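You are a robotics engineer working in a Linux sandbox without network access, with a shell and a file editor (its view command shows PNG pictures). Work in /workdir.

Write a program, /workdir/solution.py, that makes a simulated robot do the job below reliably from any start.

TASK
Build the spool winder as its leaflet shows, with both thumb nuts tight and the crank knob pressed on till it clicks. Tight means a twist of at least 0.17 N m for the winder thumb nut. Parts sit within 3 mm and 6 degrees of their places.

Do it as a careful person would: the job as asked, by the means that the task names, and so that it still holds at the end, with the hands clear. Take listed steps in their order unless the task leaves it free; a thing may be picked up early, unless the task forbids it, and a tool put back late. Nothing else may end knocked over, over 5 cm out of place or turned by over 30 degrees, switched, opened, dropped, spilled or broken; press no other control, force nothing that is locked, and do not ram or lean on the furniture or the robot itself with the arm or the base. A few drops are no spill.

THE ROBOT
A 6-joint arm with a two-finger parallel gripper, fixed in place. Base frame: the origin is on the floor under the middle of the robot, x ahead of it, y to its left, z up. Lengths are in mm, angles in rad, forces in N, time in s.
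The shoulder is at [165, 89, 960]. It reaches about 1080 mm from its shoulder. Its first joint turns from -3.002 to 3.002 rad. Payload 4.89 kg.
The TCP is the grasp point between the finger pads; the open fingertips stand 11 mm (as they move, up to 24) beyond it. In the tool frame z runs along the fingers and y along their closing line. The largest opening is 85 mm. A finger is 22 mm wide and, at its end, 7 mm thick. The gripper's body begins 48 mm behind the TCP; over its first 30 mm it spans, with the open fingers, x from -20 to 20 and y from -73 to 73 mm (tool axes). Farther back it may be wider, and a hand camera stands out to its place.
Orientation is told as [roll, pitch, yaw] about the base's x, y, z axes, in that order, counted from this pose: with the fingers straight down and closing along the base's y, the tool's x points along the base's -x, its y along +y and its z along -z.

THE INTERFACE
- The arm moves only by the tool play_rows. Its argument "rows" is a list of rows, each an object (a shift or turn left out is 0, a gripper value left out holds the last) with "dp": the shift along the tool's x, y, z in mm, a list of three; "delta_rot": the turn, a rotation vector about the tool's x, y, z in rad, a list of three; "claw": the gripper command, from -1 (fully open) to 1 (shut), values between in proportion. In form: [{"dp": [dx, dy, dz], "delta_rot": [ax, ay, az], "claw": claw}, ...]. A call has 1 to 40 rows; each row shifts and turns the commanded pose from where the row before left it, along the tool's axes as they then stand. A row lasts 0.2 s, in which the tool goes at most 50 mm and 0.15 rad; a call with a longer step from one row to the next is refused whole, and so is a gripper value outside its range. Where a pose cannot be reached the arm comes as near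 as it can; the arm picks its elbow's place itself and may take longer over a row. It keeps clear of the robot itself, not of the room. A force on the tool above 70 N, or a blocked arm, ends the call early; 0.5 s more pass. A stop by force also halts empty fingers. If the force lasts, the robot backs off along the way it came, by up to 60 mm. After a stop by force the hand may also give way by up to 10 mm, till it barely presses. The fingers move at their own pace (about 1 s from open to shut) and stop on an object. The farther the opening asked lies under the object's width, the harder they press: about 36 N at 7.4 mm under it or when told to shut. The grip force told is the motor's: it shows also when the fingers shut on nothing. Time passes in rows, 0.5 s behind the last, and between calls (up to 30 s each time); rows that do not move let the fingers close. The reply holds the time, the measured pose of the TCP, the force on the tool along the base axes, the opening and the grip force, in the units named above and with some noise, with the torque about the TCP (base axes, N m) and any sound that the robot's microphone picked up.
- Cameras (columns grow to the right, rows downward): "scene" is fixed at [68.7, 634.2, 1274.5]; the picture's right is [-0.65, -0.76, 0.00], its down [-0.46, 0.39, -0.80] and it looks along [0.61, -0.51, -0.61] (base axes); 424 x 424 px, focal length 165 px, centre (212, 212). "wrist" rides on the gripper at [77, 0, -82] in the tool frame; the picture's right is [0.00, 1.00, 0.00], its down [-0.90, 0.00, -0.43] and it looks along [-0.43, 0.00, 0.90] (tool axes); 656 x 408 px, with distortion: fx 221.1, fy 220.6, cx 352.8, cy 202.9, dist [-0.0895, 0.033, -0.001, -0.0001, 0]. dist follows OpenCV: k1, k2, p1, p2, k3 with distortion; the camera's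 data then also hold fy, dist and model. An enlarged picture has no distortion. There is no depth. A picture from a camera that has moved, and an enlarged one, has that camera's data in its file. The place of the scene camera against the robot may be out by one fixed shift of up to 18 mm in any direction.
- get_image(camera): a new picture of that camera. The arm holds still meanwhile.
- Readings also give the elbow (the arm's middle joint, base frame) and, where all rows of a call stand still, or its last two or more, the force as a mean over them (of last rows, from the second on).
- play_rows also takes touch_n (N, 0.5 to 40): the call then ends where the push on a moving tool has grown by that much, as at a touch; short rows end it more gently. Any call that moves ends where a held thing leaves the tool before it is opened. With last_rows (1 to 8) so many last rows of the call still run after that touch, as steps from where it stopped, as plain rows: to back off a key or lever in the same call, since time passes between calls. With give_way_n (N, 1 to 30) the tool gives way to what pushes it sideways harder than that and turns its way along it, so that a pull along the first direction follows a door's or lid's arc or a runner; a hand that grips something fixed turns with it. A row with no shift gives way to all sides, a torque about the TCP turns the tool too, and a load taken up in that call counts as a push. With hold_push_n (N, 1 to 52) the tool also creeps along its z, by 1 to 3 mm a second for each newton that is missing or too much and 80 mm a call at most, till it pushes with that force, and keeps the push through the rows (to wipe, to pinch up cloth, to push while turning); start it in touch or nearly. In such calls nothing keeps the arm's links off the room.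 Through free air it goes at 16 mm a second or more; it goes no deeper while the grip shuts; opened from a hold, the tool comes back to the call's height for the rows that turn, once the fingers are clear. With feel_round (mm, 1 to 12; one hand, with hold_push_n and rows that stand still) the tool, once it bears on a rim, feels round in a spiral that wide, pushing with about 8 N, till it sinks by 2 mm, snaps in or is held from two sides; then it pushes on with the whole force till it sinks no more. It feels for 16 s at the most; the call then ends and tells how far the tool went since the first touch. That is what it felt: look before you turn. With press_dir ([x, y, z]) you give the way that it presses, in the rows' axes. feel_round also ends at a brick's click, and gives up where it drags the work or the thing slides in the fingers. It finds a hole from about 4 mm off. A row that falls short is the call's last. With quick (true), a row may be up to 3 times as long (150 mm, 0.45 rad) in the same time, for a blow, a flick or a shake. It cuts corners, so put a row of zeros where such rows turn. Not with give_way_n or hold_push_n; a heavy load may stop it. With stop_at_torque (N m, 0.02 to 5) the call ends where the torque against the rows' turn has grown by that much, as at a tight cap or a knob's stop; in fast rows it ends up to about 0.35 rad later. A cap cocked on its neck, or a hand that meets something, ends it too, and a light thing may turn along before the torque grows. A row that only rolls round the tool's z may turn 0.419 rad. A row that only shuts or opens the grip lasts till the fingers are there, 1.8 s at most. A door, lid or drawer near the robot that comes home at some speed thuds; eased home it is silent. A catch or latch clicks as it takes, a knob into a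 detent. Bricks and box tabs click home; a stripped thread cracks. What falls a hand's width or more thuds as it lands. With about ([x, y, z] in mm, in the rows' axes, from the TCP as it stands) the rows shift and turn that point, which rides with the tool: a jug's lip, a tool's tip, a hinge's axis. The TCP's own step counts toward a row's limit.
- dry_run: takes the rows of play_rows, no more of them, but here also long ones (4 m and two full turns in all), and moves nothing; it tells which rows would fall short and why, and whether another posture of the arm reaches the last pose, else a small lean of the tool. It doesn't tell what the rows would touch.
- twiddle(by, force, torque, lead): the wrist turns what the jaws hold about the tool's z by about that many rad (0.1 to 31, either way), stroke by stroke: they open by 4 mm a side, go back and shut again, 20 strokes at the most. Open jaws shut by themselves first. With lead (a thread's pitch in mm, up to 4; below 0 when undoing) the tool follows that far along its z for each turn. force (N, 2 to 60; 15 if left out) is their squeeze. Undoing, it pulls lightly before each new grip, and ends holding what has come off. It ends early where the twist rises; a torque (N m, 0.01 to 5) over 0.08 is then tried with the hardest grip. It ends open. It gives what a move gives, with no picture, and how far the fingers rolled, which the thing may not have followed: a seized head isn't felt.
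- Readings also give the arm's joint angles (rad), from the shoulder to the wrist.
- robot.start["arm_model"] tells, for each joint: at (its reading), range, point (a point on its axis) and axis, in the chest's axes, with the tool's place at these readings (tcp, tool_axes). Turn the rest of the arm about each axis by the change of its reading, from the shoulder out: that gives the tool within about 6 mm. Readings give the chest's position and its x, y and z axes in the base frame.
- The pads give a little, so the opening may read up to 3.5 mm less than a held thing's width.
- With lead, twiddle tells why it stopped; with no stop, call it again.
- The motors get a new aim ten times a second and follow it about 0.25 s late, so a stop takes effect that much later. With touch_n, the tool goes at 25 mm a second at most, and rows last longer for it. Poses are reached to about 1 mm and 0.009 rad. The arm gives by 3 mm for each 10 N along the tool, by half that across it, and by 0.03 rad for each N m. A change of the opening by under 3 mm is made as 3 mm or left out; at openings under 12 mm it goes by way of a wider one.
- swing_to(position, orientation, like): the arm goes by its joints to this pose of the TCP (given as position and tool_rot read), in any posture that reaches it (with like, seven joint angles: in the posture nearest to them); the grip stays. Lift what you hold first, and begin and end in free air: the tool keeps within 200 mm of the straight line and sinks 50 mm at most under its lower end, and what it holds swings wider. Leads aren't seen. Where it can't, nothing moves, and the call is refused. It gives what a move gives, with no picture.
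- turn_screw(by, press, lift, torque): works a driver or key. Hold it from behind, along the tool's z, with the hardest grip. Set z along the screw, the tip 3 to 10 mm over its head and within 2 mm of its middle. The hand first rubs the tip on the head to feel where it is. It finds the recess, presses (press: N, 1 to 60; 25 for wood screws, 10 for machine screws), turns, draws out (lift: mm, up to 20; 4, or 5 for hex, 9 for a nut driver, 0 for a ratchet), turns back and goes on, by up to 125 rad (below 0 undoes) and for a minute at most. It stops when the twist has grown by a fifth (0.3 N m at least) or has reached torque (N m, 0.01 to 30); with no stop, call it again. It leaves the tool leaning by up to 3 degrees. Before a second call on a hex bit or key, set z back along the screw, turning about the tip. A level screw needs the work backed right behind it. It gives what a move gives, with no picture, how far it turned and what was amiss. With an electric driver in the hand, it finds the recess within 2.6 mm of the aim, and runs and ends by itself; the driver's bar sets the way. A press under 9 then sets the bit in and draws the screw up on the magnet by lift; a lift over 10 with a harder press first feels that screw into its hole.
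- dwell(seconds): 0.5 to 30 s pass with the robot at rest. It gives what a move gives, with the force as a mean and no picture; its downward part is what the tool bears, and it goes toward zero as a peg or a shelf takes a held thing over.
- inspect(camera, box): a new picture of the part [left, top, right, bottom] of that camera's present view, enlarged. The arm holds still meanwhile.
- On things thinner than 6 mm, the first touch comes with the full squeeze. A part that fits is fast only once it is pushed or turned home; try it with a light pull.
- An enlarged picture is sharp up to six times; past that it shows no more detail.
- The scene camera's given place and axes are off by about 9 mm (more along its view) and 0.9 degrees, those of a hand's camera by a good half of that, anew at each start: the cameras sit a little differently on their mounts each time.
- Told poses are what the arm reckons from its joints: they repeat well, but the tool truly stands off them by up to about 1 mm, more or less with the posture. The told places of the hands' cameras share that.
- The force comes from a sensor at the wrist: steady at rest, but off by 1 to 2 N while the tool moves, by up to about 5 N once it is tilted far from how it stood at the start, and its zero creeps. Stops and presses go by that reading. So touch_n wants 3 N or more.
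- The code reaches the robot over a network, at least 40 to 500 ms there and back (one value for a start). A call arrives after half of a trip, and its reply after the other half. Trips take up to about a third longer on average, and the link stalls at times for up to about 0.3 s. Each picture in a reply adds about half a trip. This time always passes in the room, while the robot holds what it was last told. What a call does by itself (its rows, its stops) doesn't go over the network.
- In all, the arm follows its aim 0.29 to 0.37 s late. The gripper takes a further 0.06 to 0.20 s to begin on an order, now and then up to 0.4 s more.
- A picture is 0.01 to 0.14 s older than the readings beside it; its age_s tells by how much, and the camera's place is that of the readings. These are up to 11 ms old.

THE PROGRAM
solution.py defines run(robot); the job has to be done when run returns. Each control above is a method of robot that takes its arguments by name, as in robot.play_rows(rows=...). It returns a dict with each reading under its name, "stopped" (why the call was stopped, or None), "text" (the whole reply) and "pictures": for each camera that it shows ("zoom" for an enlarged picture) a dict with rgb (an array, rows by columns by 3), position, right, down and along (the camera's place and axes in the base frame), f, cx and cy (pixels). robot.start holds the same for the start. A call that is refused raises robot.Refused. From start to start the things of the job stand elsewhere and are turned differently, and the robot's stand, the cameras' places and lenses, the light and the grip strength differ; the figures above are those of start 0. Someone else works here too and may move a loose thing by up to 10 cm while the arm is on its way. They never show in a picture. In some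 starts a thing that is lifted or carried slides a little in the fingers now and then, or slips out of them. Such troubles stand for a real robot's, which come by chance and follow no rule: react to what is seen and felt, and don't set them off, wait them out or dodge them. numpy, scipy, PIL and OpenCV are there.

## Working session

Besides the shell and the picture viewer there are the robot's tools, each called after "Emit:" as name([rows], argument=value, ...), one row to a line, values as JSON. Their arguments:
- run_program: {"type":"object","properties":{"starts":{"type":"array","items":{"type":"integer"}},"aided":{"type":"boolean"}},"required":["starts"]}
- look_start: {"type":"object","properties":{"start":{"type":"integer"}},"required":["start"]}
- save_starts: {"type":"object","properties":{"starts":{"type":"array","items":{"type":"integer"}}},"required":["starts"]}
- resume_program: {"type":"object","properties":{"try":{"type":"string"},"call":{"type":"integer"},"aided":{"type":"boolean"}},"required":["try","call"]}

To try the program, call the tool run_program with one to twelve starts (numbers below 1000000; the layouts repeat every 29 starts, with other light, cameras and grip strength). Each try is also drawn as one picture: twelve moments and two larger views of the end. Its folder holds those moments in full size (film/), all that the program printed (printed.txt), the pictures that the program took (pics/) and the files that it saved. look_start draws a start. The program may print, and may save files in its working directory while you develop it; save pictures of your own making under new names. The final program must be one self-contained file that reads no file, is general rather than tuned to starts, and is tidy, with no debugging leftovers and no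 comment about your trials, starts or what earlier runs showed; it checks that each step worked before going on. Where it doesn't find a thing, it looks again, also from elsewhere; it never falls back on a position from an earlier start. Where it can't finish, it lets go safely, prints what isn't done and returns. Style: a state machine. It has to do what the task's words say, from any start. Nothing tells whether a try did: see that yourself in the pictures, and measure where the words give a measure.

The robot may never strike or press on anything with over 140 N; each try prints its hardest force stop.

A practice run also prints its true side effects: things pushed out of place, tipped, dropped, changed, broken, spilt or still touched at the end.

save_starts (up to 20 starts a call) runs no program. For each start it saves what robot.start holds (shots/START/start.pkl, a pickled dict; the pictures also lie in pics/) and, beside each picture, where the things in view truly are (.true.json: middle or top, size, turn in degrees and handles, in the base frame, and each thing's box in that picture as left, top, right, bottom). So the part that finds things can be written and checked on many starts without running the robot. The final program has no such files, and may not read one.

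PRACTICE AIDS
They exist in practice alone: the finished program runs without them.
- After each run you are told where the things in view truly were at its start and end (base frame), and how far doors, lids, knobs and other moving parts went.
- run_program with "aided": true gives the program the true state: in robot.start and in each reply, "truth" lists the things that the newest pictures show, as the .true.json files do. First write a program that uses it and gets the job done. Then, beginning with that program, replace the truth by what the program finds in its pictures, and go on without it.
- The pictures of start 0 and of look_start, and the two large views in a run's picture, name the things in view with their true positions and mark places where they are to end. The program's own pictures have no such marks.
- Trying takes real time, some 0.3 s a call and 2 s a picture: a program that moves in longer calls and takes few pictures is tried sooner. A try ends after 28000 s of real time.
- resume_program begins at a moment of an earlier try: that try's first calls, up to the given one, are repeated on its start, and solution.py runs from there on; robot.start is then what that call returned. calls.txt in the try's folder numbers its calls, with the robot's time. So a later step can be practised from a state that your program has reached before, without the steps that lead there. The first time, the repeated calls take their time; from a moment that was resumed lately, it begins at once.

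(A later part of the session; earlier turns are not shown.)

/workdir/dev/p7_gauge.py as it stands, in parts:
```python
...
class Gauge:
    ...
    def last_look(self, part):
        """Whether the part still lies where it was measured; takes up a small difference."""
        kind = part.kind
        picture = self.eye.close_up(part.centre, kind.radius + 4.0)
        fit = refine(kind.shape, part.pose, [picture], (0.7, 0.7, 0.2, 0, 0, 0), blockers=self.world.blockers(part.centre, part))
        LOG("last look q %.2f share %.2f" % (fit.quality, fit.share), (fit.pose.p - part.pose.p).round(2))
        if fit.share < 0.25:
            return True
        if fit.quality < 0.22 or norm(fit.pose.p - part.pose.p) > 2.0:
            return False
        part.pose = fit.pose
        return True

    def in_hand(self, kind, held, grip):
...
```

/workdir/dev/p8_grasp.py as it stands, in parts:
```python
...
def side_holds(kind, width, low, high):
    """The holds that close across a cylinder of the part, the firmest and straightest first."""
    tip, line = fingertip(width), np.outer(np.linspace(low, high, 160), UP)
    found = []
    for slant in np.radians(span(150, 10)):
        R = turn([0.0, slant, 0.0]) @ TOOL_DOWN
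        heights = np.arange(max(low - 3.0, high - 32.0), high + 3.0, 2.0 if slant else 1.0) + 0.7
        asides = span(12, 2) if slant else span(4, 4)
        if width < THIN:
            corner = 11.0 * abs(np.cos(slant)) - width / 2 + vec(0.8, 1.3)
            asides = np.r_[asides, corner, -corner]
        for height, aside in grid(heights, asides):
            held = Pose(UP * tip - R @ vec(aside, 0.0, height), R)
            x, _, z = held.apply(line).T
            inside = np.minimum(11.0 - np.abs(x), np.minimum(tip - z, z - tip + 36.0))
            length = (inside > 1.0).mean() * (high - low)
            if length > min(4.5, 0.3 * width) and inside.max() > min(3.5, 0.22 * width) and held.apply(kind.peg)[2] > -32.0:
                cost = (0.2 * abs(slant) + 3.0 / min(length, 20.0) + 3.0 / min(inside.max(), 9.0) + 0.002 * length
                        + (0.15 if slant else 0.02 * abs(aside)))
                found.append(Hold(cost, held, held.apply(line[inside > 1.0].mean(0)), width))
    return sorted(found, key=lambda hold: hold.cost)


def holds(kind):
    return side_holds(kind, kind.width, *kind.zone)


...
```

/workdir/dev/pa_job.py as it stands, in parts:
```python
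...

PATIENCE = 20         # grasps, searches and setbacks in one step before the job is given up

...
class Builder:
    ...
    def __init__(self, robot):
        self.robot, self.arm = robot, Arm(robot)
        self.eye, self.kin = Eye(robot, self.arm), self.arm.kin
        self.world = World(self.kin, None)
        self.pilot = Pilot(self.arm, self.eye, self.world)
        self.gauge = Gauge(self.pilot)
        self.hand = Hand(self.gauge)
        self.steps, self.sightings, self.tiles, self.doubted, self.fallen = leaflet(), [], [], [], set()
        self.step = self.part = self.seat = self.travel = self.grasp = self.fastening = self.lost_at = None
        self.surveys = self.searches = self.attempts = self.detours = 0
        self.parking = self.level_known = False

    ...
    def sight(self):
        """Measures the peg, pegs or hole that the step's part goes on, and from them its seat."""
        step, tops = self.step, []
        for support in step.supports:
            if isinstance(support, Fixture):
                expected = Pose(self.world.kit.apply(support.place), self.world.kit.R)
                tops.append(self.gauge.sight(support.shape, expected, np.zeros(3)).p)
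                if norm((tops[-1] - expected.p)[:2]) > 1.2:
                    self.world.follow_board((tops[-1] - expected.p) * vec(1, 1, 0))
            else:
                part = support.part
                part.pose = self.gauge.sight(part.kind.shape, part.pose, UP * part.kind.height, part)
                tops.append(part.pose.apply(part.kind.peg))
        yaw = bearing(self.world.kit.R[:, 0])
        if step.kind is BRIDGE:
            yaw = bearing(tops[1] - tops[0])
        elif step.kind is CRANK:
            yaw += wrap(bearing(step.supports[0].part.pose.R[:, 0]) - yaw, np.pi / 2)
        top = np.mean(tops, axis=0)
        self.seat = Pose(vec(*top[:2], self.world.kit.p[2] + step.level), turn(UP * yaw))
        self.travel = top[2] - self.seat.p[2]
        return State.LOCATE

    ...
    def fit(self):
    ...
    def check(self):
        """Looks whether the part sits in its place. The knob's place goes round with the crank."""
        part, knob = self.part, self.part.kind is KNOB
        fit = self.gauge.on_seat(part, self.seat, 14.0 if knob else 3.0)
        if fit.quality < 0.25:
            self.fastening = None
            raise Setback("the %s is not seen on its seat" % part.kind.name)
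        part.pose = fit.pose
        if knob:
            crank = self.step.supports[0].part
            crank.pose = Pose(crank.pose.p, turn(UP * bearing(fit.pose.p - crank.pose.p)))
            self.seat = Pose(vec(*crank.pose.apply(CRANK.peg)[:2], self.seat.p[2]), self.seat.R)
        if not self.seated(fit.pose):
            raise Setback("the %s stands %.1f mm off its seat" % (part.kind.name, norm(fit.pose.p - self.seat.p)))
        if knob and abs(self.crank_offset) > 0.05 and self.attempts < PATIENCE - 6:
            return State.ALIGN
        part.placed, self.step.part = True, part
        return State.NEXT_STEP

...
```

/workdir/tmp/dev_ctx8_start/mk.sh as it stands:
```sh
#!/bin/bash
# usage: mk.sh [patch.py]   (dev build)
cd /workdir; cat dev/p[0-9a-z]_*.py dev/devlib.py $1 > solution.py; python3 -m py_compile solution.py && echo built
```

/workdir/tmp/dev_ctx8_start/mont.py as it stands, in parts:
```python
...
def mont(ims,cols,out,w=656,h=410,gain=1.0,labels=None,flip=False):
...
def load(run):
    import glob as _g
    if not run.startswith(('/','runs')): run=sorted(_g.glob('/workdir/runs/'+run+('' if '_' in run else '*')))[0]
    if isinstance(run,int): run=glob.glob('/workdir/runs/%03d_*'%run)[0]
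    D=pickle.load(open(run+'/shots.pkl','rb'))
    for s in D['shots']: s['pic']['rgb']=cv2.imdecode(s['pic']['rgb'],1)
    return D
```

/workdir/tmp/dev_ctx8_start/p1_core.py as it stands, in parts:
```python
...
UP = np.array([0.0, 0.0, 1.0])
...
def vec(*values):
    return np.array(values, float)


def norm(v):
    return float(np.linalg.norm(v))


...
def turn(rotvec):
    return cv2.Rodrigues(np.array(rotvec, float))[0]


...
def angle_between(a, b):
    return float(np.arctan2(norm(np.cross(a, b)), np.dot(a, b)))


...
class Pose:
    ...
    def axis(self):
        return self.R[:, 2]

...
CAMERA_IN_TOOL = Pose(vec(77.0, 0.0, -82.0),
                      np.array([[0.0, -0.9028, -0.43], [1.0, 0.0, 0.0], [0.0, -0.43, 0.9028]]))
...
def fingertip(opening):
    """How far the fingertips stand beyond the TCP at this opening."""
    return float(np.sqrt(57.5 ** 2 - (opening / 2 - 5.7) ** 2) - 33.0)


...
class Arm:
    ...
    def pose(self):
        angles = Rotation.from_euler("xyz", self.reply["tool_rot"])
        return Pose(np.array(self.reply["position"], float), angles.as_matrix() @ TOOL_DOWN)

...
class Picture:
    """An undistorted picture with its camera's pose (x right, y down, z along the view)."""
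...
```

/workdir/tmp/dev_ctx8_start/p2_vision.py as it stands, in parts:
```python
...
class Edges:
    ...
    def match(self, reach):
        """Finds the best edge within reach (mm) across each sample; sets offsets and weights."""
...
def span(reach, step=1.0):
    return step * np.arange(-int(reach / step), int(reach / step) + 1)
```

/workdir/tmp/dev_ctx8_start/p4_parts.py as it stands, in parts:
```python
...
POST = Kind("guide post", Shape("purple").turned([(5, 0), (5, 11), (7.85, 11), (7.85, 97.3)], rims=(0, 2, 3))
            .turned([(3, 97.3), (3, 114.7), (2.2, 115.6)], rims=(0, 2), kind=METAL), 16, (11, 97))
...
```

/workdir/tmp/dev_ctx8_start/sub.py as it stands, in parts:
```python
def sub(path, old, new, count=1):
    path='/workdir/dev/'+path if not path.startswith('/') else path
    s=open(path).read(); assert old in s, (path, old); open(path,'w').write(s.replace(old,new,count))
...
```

```bash
cd /workdir; awk '/== 17:SIGHT guide post call 767/,/== 18:SIGHT/' runs/028_start3/log.txt | cut -c1-130 | grep -v "lower gap [89]\." | head -60; echo; sed -n 78,112p runs/028_start29/log.txt | cut -c1-130; echo; cat runs/02[4-8]*/log.txt | grep "last look" | awk '{print $4}' | sort -n | awk '$1<0.3' | uniq -c | tr '\n' ' '
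```

```text
== 17:SIGHT guide post call 767 clock 1650.4 real 1180
sight q 0.70 [-0.55 -0.63  0.12] spin -0
locate guide post 2 True q 0.63 lead 0.13 tilt 90
plan guide post cost 1.89 slant 40 lean 50 40  open 28.0 28.0 drop 0.0 
last look q 0.38 share 1.00 [-0.52 -0.4  -0.27]
   grip F [-0.5 -0.3 -1.2] T [0.09, -0.15, 0.02] op 16.1 t 1689.1 
in hand q 0.40 share 1.00 [-0.21  0.72  5.06] [0.2 3.9 0. ]
aim [-0.17 -0.28 14.78]
   bear gap -1.9 F [0.  2.1 5.7] T [-0.09, 0.18, 0.07] op 15.5 t 1793.5 the tool went since the first touch: [-0.8, -3.3, -11.4] |
   lower gap -1.9 F [-0.7  0.8 -1.1] T [-0.11, 0.19, 0.07] op 15.5 t 1794.5 
   lower gap -1.9 F [-0.7  1.3  6.3] T [-0.18, 0.25, 0.09] op 15.5 t 1796.4 
on seat q 0.68 [1.61 3.88 0.21] tilt 0.0
Setback in CHECK: the guide post stands 4.2 mm off its seat
== 17:RECOVER guide post call 870 clock 1807.0 real 1300
locate guide post 2 False q 0.67 lead 0.28 tilt 0
plan guide post cost 0.52 slant 0 lean 0 0  open 28.0 28.0 drop 0.0 
last look q 0.63 share 0.96 [-0.15 -0.13  0.04]
   grip F [-0.4  0.3 -0.8] T [-0.06, -0.1, 0.01] op 15.5 t 1825.1 
in hand q 0.60 share 0.83 [0.33 0.29 0.42] [ 0.1 -0.2  0. ]
aim [-0.89 -0.07 15.38]
   lower gap 11.5 F [-0.2  0.6 -0.4] T [-0.13, -0.09, 0.01] op 15.5 t 1835.3 stopped in row 7: the force on the tool changed by as
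   lower gap 11.5 F [-0.4  0.2  0. ] T [-0.07, -0.06, 0.0] op 15.5 t 1837.4 stopped in row 7: the force on the tool changed by as 
   lower gap 11.4 F [-0.1  0.4 -0.4] T [-0.09, -0.08, 0.0] op 15.5 t 1841.3 stopped in row 7: the force on the tool changed by as 
   lower gap 11.4 F [ 0.   0.2 -0.2] T [-0.07, -0.02, 0.01] op 15.5 t 1845.2 stopped in row 7: the force on the tool changed by as
   lower gap 11.4 F [-0.1  0.2 -0.4] T [-0.09, -0.08, 0.02] op 15.5 t 1851.4 stopped in row 7: the force on the tool changed by as
   lower gap 11.4 F [-0.3 -0.1 -0.1] T [-0.02, -0.06, 0.0] op 15.5 t 1857.6 stopped in row 7: the force on the tool changed by as 
   lower gap 11.6 F [-0.5  0.4 -0.4] T [-0.1, -0.11, 0.02] op 15.5 t 1860.4 stopped in row 7: the force on the tool changed by as 
   lower gap 11.4 F [-0.2  0.1  0.2] T [-0.06, -0.1, 0.01] op 15.5 t 1865.4 stopped in row 6: the force on the tool changed by as 
   lower gap 11.4 F [-0.5  0.1 -0.6] T [-0.05, -0.1, 0.0] op 15.5 t 1869.4 stopped in row 6: the force on the tool changed by as m
   lower gap 11.4 F [-0.3  0.  -0.2] T [-0.05, -0.08, 0.01] op 15.5 t 1873.2 stopped in row 6: the force on the tool changed by as
   lower gap 11.6 F [-0.4  0.1 -0.2] T [-0.06, -0.12, 0.01] op 15.5 t 1877.0 stopped in row 6: the force on the tool changed by as
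   lower gap 11.5 F [ 0.   0.5 -0.4] T [-0.09, -0.06, 0.01] op 15.5 t 1881.0 stopped in row 7: the force on the tool changed by as
   lower gap 11.5 F [-0.5  0.  -0.1] T [-0.02, -0.14, 0.0] op 15.5 t 1884.9 stopped in row 6: the force on the tool changed by as 
   lower gap 11.4 F [-0.2  0.1  0. ] T [-0.07, -0.05, 0.03] op 15.5 t 1889.9 stopped in row 6: the force on the tool changed by as
   lower gap 11.5 F [-0.2  0.3 -0.8] T [-0.08, -0.06, 0.01] op 15.5 t 1894.7 stopped in row 6: the force on the tool changed by as
   lower gap 11.7 F [-0.2 -0.1 -0.1] T [-0.03, -0.06, 0.03] op 15.5 t 1898.7 stopped in row 7: the force on the tool changed by as
   lower gap 11.8 F [-1.2  0.2  0.3] T [-0.08, -0.2, 0.01] op 15.5 t 1902.7 stopped in row 7: the force on the tool changed by as 
   lower gap 11.6 F [-0.6  0.4  0.1] T [-0.11, -0.12, 0.02] op 15.5 t 1906.6 stopped in row 7: the force on the tool changed by as
   lower gap 11.7 F [-0.1  0.7 -0.2] T [-0.15, -0.09, 0.01] op 15.5 t 1911.6 stopped in row 7: the force on the tool changed by as
   lower gap 11.6 F [-0.2  0.2 -0.2] T [-0.07, -0.07, 0.0] op 15.5 t 1915.5 stopped in row 6: the force on the tool changed by as 
   bear gap 0.3 F [-0.6  0.   6. ] T [-0.11, -0.12, 0.01] op 15.5 t 1923.0 the tool went since the first touch: [3.4, 0.9, -11.1] 
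   lower gap 0.3 F [-1.2 -0.1  4.1] T [-0.11, -0.06, 0.01] op 15.5 t 1924.1 
   lower gap 0.3 F [-0.5  0.2 -0.5] T [-0.08, -0.1, 0.01] op 15.5 t 1926.8 stopped in row 9: the force on the tool changed by as m
on seat q 0.69 [-0.29  0.2  -0.19] tilt 0.0
== 18:SIGHT crank knob call 963 clock 1936.6 real 1395

locate axle 3 False q 0.16 lead 0.16 tilt 1
locate axle 3 True q 0.22 lead 0.00 tilt 47
Looking for a missing axle.
== 3:SEARCH axle call 298 clock 648.1 real 518
adopt axle 0.23 [253.  65.   3.] tilt 49
locate axle 2 True q 0.51 lead 0.14 tilt 89
plan axle cost 2.85 slant 60 lean 30 60  open 20.0 20.0 drop 0.0 
last look q 0.70 share 1.00 [ 0.14 -0.2   0.11]
   grip F [-0.2 -0.2  2. ] T [0.19, -0.08, 0.03] op 8.2 t 691.6 
in hand q 0.46 share 0.81 [0.29 0.23 0.1 ] [-0.4  0.2 -0. ]
aim [ 0.03  0.14 15.62]
   lower gap 0.9 F [3.2 1.2 7. ] T [0.11, -0.05, -0.05] op 8.2 t 705.6 
   lower gap 0.9 F [3.2 0.6 5.8] T [0.13, -0.05, -0.08] op 8.2 t 708.2 stopped in row 10: the force on the tool changed by as much
on seat q 0.72 [0.24 0.52 0.01] tilt 0.2
== 4:SIGHT spacer call 331 clock 720.0 real 571
sight q 0.68 [-0.18 -0.27  0.  ] spin 0
locate spacer 2 False q 0.66 lead 0.66 tilt 1
plan spacer cost 0.69 slant 0 lean 0 0  open 30.0 30.0 drop 0.0 
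last look q 0.64 share 1.00 [-0.35  0.08 -0.07]
   grip F [ 0.2 -0.4  0.5] T [0.05, 0.02, 0.0] op 18.0 t 752.4 
in hand q 0.49 share 0.69 [-0.92  0.44  0.52] [-0.  -0.5 -0. ]
aim [ 0.42  0.09 46.36]
   lower gap -0.6 F [-0.1 -0.1  4. ] T [0.03, 0.11, 0.01] op 18.0 t 768.1 
on seat q 0.74 [-0.26  0.05  0.18] tilt 1.0
== 5:SIGHT spacer call 364 clock 778.2 real 599
sight q 0.63 [-0.18 -0.21 -0.46] spin -0
locate spacer 2 False q 0.64 lead 0.64 tilt 1
plan spacer cost 0.69 slant 0 lean 0 0  open 30.0 30.0 drop 0.0 
last look q 0.65 share 1.00 [-0.23 -0.06 -0.06]
   grip F [ 0.4 -0.7  0.3] T [0.14, 0.01, 0.01] op 18.0 t 810.1 
in hand q 0.56 share 0.70 [-0.46  0.32  0.53] [-0.  -0.5 -0. ]
aim [-0.4  -0.33 46.03]
   lower gap -0.5 F [ 0.  -0.8  3.8] T [0.11, 0.1, 0.01] op 18.0 t 828.1 
on seat q 0.70 [ 0.06 -0.1   0.06] tilt 0.9
== 6:SIGHT crank gear call 397 clock 838.5 real 626

      1 0.04       2 0.05       1 0.06       1 0.07       1 0.08       2 0.10       1 0.12       1 0.19       3 0.20       4 0.21       7 0.22       2 0.23       2 0.24       2 0.25       2 0.26       3 0.27       5 0.28       4 0.29 
```

```bash
cd /workdir; cat > /tmp/v.py <<'EOF'
exec(open('/workdir/dev/ov.py').read())
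D=load('028_start3'); m=Pose(*D['m'])
S=[s for s in D['shots'] if s['tag'] in('17:FIT','17:PICK','17:CHECK')]
for s in S:
    print(s['tag'],s['call'],[(t['name'],t['centre'],t.get('turn')) for t in (s['truth'] or []) if 'post' in t['name']])
mont([(Picture(s['pic'],m,D['gains'],s['op']).rgb*1.15).clip(0,255).astype(np.uint8) for s in S],4,'/tmp/v.png',390,300,labels=['%s %d'%(s['tag'],s['call']) for s in S])
EOF
python3 /tmp/v.py
```

```text
17:PICK 679 [('guide post', [461.0, 387.0, 757.0], None)]
17:FIT 686 [('guide post', [619.0, 287.0, 837.0], None)]
17:PICK 781 [('guide post', [455.0, 386.0, 757.0], None)]
17:FIT 789 [('guide post', [620.0, 288.0, 835.0], None)]
17:CHECK 867 [('guide post', [622.0, 288.0, 812.0], None)]
17:CHECK 870 [('guide post', [622.0, 288.0, 812.0], None)]
17:PICK 877 [('guide post', [622.0, 288.0, 812.0], None)]
17:FIT 885 [('guide post', [618.0, 287.0, 838.0], None)]
17:CHECK 960 [('guide post', [622.0, 288.0, 812.0], None)]
17:CHECK 963 [('guide post', [622.0, 288.0, 812.0], None)]
```

View /tmp/v.png

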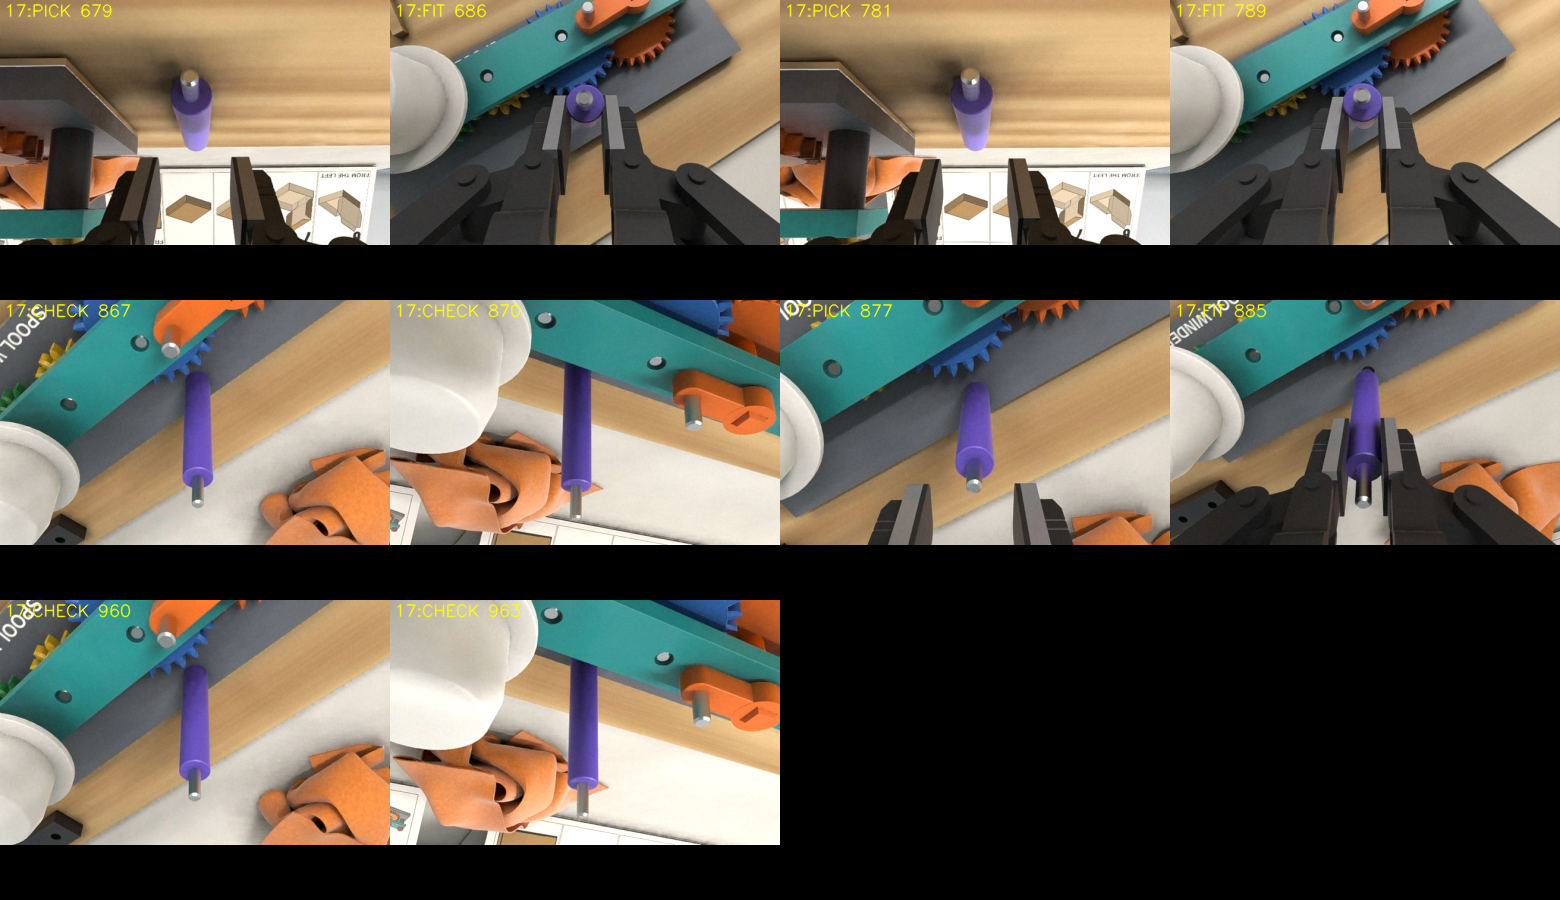

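```bash
cd /workdir; grep -h -B3 -A4 "in hand" runs/02[4-9]*/log.txt runs/03*/log.txt | awk '/^plan/{p=$0} /^in hand/{h=$0; getline; getline; if (p ~ /guide post/ && p !~ /slant 0 / && p !~ /park/) print substr(p,26,24), "|", substr(h,9), "|", substr($0,1,20)}'; cat > /tmp/v.py <<'EOF'
exec(open('/workdir/dev/ov.py').read())
import inspect
print(inspect.getsource(refine))
EOF
python3 /tmp/v.py
```

```text
 slant 20 lean 20 20  op | q 0.60 share 0.87 [ 0.36 -0.66  0.17] [-0.3 -0.4  0. ] |    lower gap -0.7 F 
 slant 10 lean 10 10  op | q 0.64 share 0.85 [ 0.51 -0.67 -0.2 ] [-0.2 -0.4 -0. ] |    lower gap 0.1 F [
 slant 20 lean 20 20  op | q 0.59 share 0.87 [-0.3  -0.83 -0.  ] [-0.7  0.3  0. ] |    lower gap -0.0 F 
 slant 20 lean 20 20  op | q 0.62 share 0.86 [ 0.22 -0.84 -0.11] [-0.  -0.5 -0. ] |    lower gap -0.1 F 
 slant 30 lean 30 30  op | q 0.63 share 0.76 [ 0.    0.32 -0.1 ] [ 0.1 -0.4 -0. ] |    lower gap 0.0 F [
 slant 20 lean 20 20  op | q 0.62 share 0.86 [-0.69  1.    0.54] [0.4 0.5 0. ] |    lower gap -0.2 F 
 slant 10 lean 10 10  op | q 0.62 share 0.86 [ 0.2  -0.25  0.41] [ 0.1 -0.1 -0. ] |    lower gap -0.0 F 
 slant 60 lean 30 60  op | q 0.50 share 0.89 [-0.02  0.4   0.36] [ 0.8 -0.4 -0. ] |    lower gap -0.1 F 
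 slant 40 lean 50 40  op | q 0.43 share 0.92 [0.91 0.66 1.91] [0.  4.5 0. ] |    lower gap 11.9 F 
 slant 40 lean 50 40  op | q 0.65 share 0.91 [-0.    0.49  0.84] [-0.8 -0.   0. ] |    lower gap 11.2 F 
 slant 40 lean 50 40  op | q 0.61 share 0.90 [-0.59  0.1   0.93] [-0.5 -0.1 -0. ] |    lower gap 11.2 F 
 slant 60 lean 23 60  op | q 0.45 share 0.92 [-0.54 -0.17  3.15] [ 0.5 -0.5 -0. ] |    lower gap -0.1 F 
 slant 40 lean 50 40  op | q 0.43 share 0.86 [-0.19  0.67  0.02] [-0.7 -0.2 -0. ] |    lower gap 6.2 F [
 slant 20 lean 12 20  op | q 0.41 share 0.85 [-0.48  0.14 -0.03] [-0.4  0.6  0. ] |    lower gap 8.9 F [
 slant 30 lean 60 30  op | q 0.59 share 0.88 [0.21 0.39 0.18] [-0.1 -0.1 -0. ] |    lower gap 11.4 F 
 slant 40 lean 50 40  op | q 0.54 share 1.00 [-0.55  0.56  2.1 ] [0.2 0.9 0. ] |    lower gap 9.1 F [
 slant 20 lean 20 20  op | q 0.61 share 0.86 [ 0.08 -0.85 -0.13] [-0.1 -0.2 -0. ] |    lower gap -0.3 F 
 slant 10 lean 10 10  op | q 0.64 share 0.85 [-0.04  0.54 -0.62] [ 0.2 -0.3  0. ] |    lower gap 0.8 F [
 slant 60 lean 22 60  op | q 0.50 share 0.86 [0.83 0.15 0.35] [-0.7  0.5  0. ] |    lower gap -0.2 F 
 slant 60 lean 30 60  op | q 0.49 share 0.82 [-2.25  0.66  1.33] [-0.5 -0.1  0. ] |    lower gap -1.0 F 
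 slant 30 lean 30 30  op | q 0.61 share 0.88 [-0.44  0.71 -0.01] [-0.4 -0.3  0. ] |    lower gap 0.3 F [
 slant 10 lean 10 10  op | q 0.48 share 0.86 [-0.35  0.78  0.14] [ 0.4  0.  -0. ] |    lower gap -0.2 F 
 slant 10 lean 10 10  op | q 0.64 share 0.87 [-0.08  0.44 -0.32] [ 0.6  0.  -0. ] |    lower gap 0.6 F [
 slant 20 lean 20 20  op | q 0.61 share 0.87 [-0.57 -0.66  0.21] [-0.2  0.2  0. ] |    lower gap -0.0 F 
 slant 40 lean 50 40  op | q 0.60 share 1.00 [ 0.85  0.69 -0.04] [ 0.2 -0.3 -0. ] |    lower gap 12.9 F 
 slant 40 lean 50 40  op | q 0.50 share 0.98 [-0.49  0.4   5.1 ] [ 0.3  1.7 -0. ] |    lower gap 8.8 F [
 slant 40 lean 50 40  op | q 0.40 share 1.00 [-0.21  0.72  5.06] [0.2 3.9 0. ] |    lower gap 9.2 F [
 slant 10 lean 10 10  op | q 0.60 share 0.86 [ 0.2  -1.06  0.46] [-0.2  0.1 -0. ] |    lower gap -0.3 F 
 slant 10 lean 10 10  op | q 0.61 share 0.84 [0.2  0.17 0.  ] [-0.2 -0.4 -0. ] |    lower gap 0.1 F [
 slant 50 lean 40 50  op | q 0.37 share 0.87 [ 0.34 -0.43  0.41] [ 0.  -0.1 -0. ] |    lower gap 0.9 F [
 slant 40 lean 50 40  op | q 0.58 share 1.00 [-1.04 -0.21  1.72] [-0.2  0.4 -0. ] |    lower gap 10.1 F 
 slant 20 lean 20 20  op | q 0.60 share 0.91 [ 0.04 -0.76  0.31] [-0.5 -0.  -0. ] |    lower gap -0.6 F 
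 slant 40 lean 50 40  op | q 0.47 share 0.86 [ 0.74 -0.57  0.08] [ 0.5 -0.2  0. ] |    lower gap 1.8 F [
 slant 50 lean 40 50  op | q 0.45 share 0.94 [-0.14 -0.53  2.21] [-0.1 -0.3  0. ] |    lower gap -0.1 F 
def refine(shape, pose, pictures, spreads, axes=np.eye(3), pivot=None, reaches=(2.0, 1.2, 0.7, 0.5), blockers=()):
    """Fits the pose to the pictures' edges. spreads are the prior's shifts and turns along axes."""
    pivot = pose.p if pivot is None else pose.apply(pivot)

    def moved(x):
        return pose.turned(axes @ x[3:], pivot).shifted(axes @ x[:3])

    x = np.zeros(6)
    for reach in reaches:
        views = [Edges(shape, moved(x), picture, blockers).match(reach) for picture in pictures]
        weights = np.concatenate([v.weights for v in views])
        if weights.sum() < 3:
            break
        x = solve_robustly(lambda y: np.concatenate([v.misses(moved(y)) for v in views]),
                           weights, np.array(spreads, float), 0.3 * reach, x)
    return judge(shape, moved(x), pictures, blockers)
```

```bash
cd /workdir; cat > /tmp/s.py <<'EOF'
import glob,re,collections
R=collections.defaultdict(list)
for f in glob.glob('runs/02[4-9]*/log.txt')+glob.glob('runs/03*/log.txt'):
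    L=open(f).read().split('\n'); cur=None
    for i,l in enumerate(L):
        m=re.match(r'plan (.*) cost \S+ slant (\d+) lean',l)
        if l.startswith('plan'): cur=(m.group(1),int(m.group(2))) if m and 'park' not in l else None
        if l.startswith('aim') and cur:
            n=0
            while L[i+1+n].startswith('   lower') or L[i+1+n].startswith('   bear'): n+=1
            R[cur].append(n); cur=None
for k in sorted(R):
    if k[0] not in('spool hub',): print(k,len(R[k]),'max',max(R[k]),'over3:',[n for n in R[k] if n>3])
EOF
python3 /tmp/s.py
```

```text
('axle', 0) 134 max 4 over3: [4]
('axle', 10) 20 max 3 over3: []
('axle', 20) 9 max 2 over3: []
('axle', 30) 6 max 2 over3: []
('axle', 40) 1 max 2 over3: []
('axle', 50) 1 max 2 over3: []
('axle', 60) 10 max 4 over3: [4]
('bridge', 0) 38 max 7 over3: [7, 4, 4, 4]
('crank', 0) 46 max 7 over3: [6, 6, 6, 7, 6, 6, 7, 6, 6, 6, 6, 6, 6, 7, 6, 5]
('crank', 10) 4 max 1 over3: []
('crank gear', 0) 41 max 5 over3: [5]
('crank knob', 40) 12 max 5 over3: [5, 4]
('crank knob', 50) 11 max 3 over3: []
('crank knob', 60) 7 max 3 over3: []
('double gear', 0) 41 max 3 over3: []
('guide post', 0) 6 max 23 over3: [4, 23]
('guide post', 10) 7 max 2 over3: []
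('guide post', 20) 8 max 23 over3: [23]
('guide post', 30) 3 max 23 over3: [23]
('guide post', 40) 10 max 23 over3: [8, 6, 5, 21, 23, 4, 4, 4]
('guide post', 50) 2 max 2 over3: []
('guide post', 60) 4 max 2 over3: []
('guide roller', 0) 27 max 1 over3: []
('guide roller', 10) 1 max 1 over3: []
('guide roller', 60) 2 max 4 over3: [4]
('idler gear', 0) 45 max 3 over3: []
('pillar', 0) 45 max 3 over3: []
('pillar', 10) 11 max 2 over3: []
('pillar', 20) 3 max 1 over3: []
('pillar', 30) 6 max 2 over3: []
('pillar', 40) 2 max 2 over3: []
('pillar', 50) 15 max 3 over3: []
('spacer', 0) 61 max 1 over3: []
('spacer', 10) 4 max 1 over3: []
('spacer', 20) 10 max 1 over3: []
('spacer', 30) 3 max 1 over3: []
('spacer', 50) 3 max 1 over3: []
('spacer', 60) 1 max 1 over3: []
('spindle gear', 0) 41 max 5 over3: [5]
('thumb nut', 0) 66 max 2 over3: []
('thumb nut', 20) 2 max 1 over3: []
('thumb nut', 30) 2 max 1 over3: []
('thumb nut', 40) 3 max 1 over3: []
('thumb nut', 60) 3 max 2 over3: []
```

```bash
cd /workdir; for f in runs/02[4-8]*/log.txt; do awk -v f=$f '/^== 17:SIGHT/{s=1} /^== 18:/{s=0} s' $f | grep -q "bear gap" && { echo $f; awk '/^== 17:SIGHT/{s=1} /^== 18:/{s=0} s' $f | cut -c1-110 | awk '/lower gap/{n++; if(n>2) next} !/lower gap/{n=0} 1' | head -16; }; done; for f in runs/028*/log.txt; do awk '/^== 15:SIGHT/{s=1} /^== 16:/{s=0} s' $f | grep -E "gap|on seat" | awk '{printf "%s ", ($1=="on")? $0 : $3} END{print ""}'; done
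```

```text
runs/024_start14/log.txt
== 17:SIGHT guide post call 686 clock 1886.3 real 1123
sight q 0.65 [-0.29 -0.37 -0.03] spin -0
locate guide post 2 False q 0.62 lead 0.10 tilt 0
plan guide post cost 0.52 slant 0 lean 0 0  open 28.0 28.0 drop 0.0 
last look q 0.60 share 0.96 [-0.11  0.23  0.06]
   grip F [ 0.1 -0.4  1.2] T [0.03, 0.03, 0.06] op 16.1 t 1922.4 
in hand q 0.59 share 0.87 [-0.08 -0.09  0.12] [-0.1  0.4 -0. ]
aim [-1.14  0.71 14.69]
   lower gap 11.2 F [0.3 0.1 0.6] T [-0.03, 0.02, 0.05] op 16.1 t 1940.5 stopped in row 6: the force on the to
   lower gap 11.2 F [ 0.2 -0.1  0.7] T [0.0, -0.01, 0.05] op 16.1 t 1943.1 stopped in row 7: the force on the 
   bear gap 0.0 F [-0.3  0.   7. ] T [0.08, 0.09, 0.04] op 16.1 t 1948.7 the tool went since the first touch: 
   lower gap 0.0 F [ 0.6 -0.5  1. ] T [0.02, 0.02, 0.05] op 16.1 t 1952.3 stopped in row 9: the force on the t
on seat q 0.60 [-0.7  -1.22  0.25] tilt 0.1
runs/025_start3/log.txt
== 17:SIGHT guide post call 918 clock 1941.1 real 1304
sight q 0.64 [-0.42 -0.05  0.02] spin -0
locate guide post 2 False q 0.29 lead 0.17 tilt 91
locate guide post 2 True q 0.67 lead 0.12 tilt 75
plan guide post cost 2.56 slant 120 lean 45 30  open 28.0 22.0 drop 0.0 park
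last look q 0.44 share 1.00 [-0.33 -0.37  0.09]
   grip F [-0.4 -0.2  0. ] T [-0.02, -0.12, 0.11] op 15.5 t 1977.7 
in hand q 0.63 share 0.84 [0.26 0.75 0.55] [ 0.7 -0.2 -0. ]
aim [ 1.   -0.42  4.88]
   lower gap -0.3 F [-0.3  0.2  0.3] T [-0.08, -0.04, 0.06] op 15.5 t 1991.4 stopped in row 6: the force on th
locate guide post 2 False q 0.58 lead 0.13 tilt 90
plan guide post cost 2.21 slant 40 lean 50 40  open 25.0 28.0 drop 0.0 
last look q 0.40 share 1.00 [-0.26 -0.5  -0.26]
   grip F [ 0.1 -0.4 -0.7] T [0.04, -0.12, 0.02] op 15.5 t 2014.2 
in hand q 0.43 share 0.92 [0.91 0.66 1.91] [0.  4.5 0. ]
aim [ 0.7   0.41 14.94]
runs/026_start7/log.txt
== 17:SIGHT guide post call 922 clock 2261.0 real 1758
sight q 0.66 [ 0.06 -0.26 -0.04] spin -0
locate guide post 2 False q 0.58 lead 0.12 tilt 90
plan guide post cost 1.91 slant 40 lean 50 40  open 28.0 28.0 drop 0.0 
last look q 0.40 share 1.00 [ 0.24 -0.84 -0.38]
   grip F [ 0.3 -0.1  1.8] T [-0.18, 0.04, 0.06] op 15.8 t 2296.6 
DROP 17 guide post [ -3.  57. 143.]
Setback in FIT: the arm stopped on its way: dropped
== 17:RECOVER guide post call 944 clock 2306.4 real 1781
locate guide post 2 True q 0.11 lead 0.02 tilt 46
No guide post is seen where one was taken to be.
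== 17:SEARCH guide post call 950 clock 2317.0 real 1789
== 17:SEARCH guide post call 963 clock 2341.2 real 1801
== 17:SEARCH guide post call 994 clock 2391.1 real 1826
== 17:SURVEY guide post call 994 clock 2391.1 real 1826
adopt guide post 0.16 [-129.  270.   58.] tilt 90
runs/028_start3/log.txt
== 17:SIGHT guide post call 666 clock 1484.9 real 1059
sight q 0.69 [-0.56 -0.53  0.15] spin -0
locate guide post 2 False q 0.62 lead 0.15 tilt 90
plan guide post cost 1.90 slant 40 lean 50 40  open 28.0 28.0 drop 0.0 
last look q 0.39 share 1.00 [-0.31 -0.24 -0.19]
   grip F [-0.5  0.3 -1.4] T [0.04, -0.17, -0.05] op 15.5 t 1514.6 
in hand q 0.50 share 0.98 [-0.49  0.4   5.1 ] [ 0.3  1.7 -0. ]
aim [-0.65  0.81 15.  ]
   lower gap 8.8 F [ 0.5  1.  -0.8] T [-0.14, 0.13, 0.1] op 15.5 t 1528.0 stopped in row 8: the force on the t
   lower gap 8.8 F [0.3 1.  0. ] T [-0.11, 0.13, 0.08] op 15.5 t 1530.0 stopped in row 7: the force on the too
   bear gap 8.2 F [0.4 1.2 6.7] T [-0.38, 0.08, 0.15] op 15.5 t 1634.1 the tool went since the first touch: [-
Setback in FIT: the guide post does not find its way in
== 17:RECOVER guide post call 761 clock 1634.1 real 1171
   lower gap -1.8 F [-0.8 -0.4 -0.2] T [0.06, -0.18, -0.03] op 15.5 t 1648.1 stopped in row 36: the force on t
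== 17:SIGHT guide post call 767 clock 1650.4 real 1180
sight q 0.70 [-0.55 -0.63  0.12] spin -0
-0.2 on seat q 0.61 [-0.02 -0.39  0.77] tilt 2.5 
0.8 on seat q 0.58 [ 0.16 -0.1   0.31] tilt 2.5 
-0.5 on seat q 0.65 [-1.51 -0.24  1.01] tilt 2.7 
-0.3 on seat q 0.64 [-0.14 -0.29  0.76] tilt 2.6 
0.1 on seat q 0.65 [-0.55  0.25  0.87] tilt 2.5 
-0.2 on seat q 0.65 [-0.16 -0.12  0.79] tilt 2.6 
0.4 on seat q 0.62 [ 0.12 -0.53  0.73] tilt 2.5 
-0.2 on seat q 0.60 [-0.49 -0.16  0.57] tilt 2.5 
0.2 on seat q 0.62 [-0.1  -0.69  0.55] tilt 2.3 
0.9 on seat q 0.63 [-0.18 -0.19  0.58] tilt 2.5 
-0.2 on seat q 0.65 [-0.22 -0.11  0.57] tilt 2.6 
-0.5 on seat q 0.60 [-0.13 -0.16  0.74] tilt 2.5 
```

```bash
cd /workdir; cat > /tmp/e.py <<'EOF'
import sys; sys.path.insert(0,'/workdir/dev')
from sub import *
sub('p8_grasp.py','''    """The holds that close across a cylinder of the part, the firmest and straightest first."""
''','''    """The holds that close across a cylinder of the part, the firmest and straightest first.

    A long part that the camera would see end on cannot be measured well in the hand.
    """
''')
sub('p8_grasp.py','''        asides = span(12, 2) if slant else span(4, 4)
''','''        end_on = angle_between(R[:, 2], CAMERA_IN_TOOL.p - UP * tip) < 0.15
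        asides = span(12, 2) if slant else span(4, 4)
''')
sub('p8_grasp.py','''+ (0.15 if slant else 0.02 * abs(aside)))''','''+ (0.15 if slant else 0.02 * abs(aside)) + end_on * (kind.height / 120.0) ** 2)''')
sub('p7_gauge.py','if fit.quality < 0.22 or norm','if fit.quality < 0.16 or norm')
sub('pa_job.py','PATIENCE = 20 ','PATIENCE = 30 ')
sub('pa_job.py','''        self.seat = Pose(vec(*top[:2], self.world.kit.p[2] + step.level), turn(UP * yaw))''','''        self.seat = self.sighted = Pose(vec(*top[:2], self.world.kit.p[2] + step.level), turn(UP * yaw))''')
sub('pa_job.py','''        self.step = self.part = self.seat = self.travel = self.grasp = self.fastening = self.lost_at = None
''','''        self.step = self.part = self.seat = self.sighted = self.travel = None
        self.grasp = self.fastening = self.lost_at = None
''')
sub('pa_job.py','''        part.pose = fit.pose
        if knob:''','''        part.pose = fit.pose
        self.seat = min(self.seat, self.sighted, key=lambda seat: norm(seat.p - fit.pose.p))
        if knob:''')
sub('pa_job.py','''        """Looks whether the part sits in its place. The knob's place goes round with the crank."""''','''        """Looks whether the part sits in its place, as sighted or as felt. The knob's place goes round with the crank."""''')
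EOF
python3 /tmp/e.py; cat > /tmp/t.py <<'EOF'
exec(open('/workdir/dev/ov.py').read())
for s in (20,30,40,50,60,-40):
    hs=[h for h in holds(POST) if abs(np.degrees(np.arctan2(h.held.axis[0],-h.held.axis[2]))-s)<1]
    print(s,len(hs),round(hs[0].cost,2) if hs else None, np.degrees(angle_between(hs[0].held.axis,CAMERA_IN_TOOL.p-UP*fingertip(16))).round())
EOF
python3 /tmp/t.py; dev/mk.sh
```

```text
20 121 0.74 16.0
30 126 1.71 6.0
40 118 1.74 4.0
50 114 0.85 14.0
60 111 0.88 24.0
-40 118 0.81 76.0
built
```

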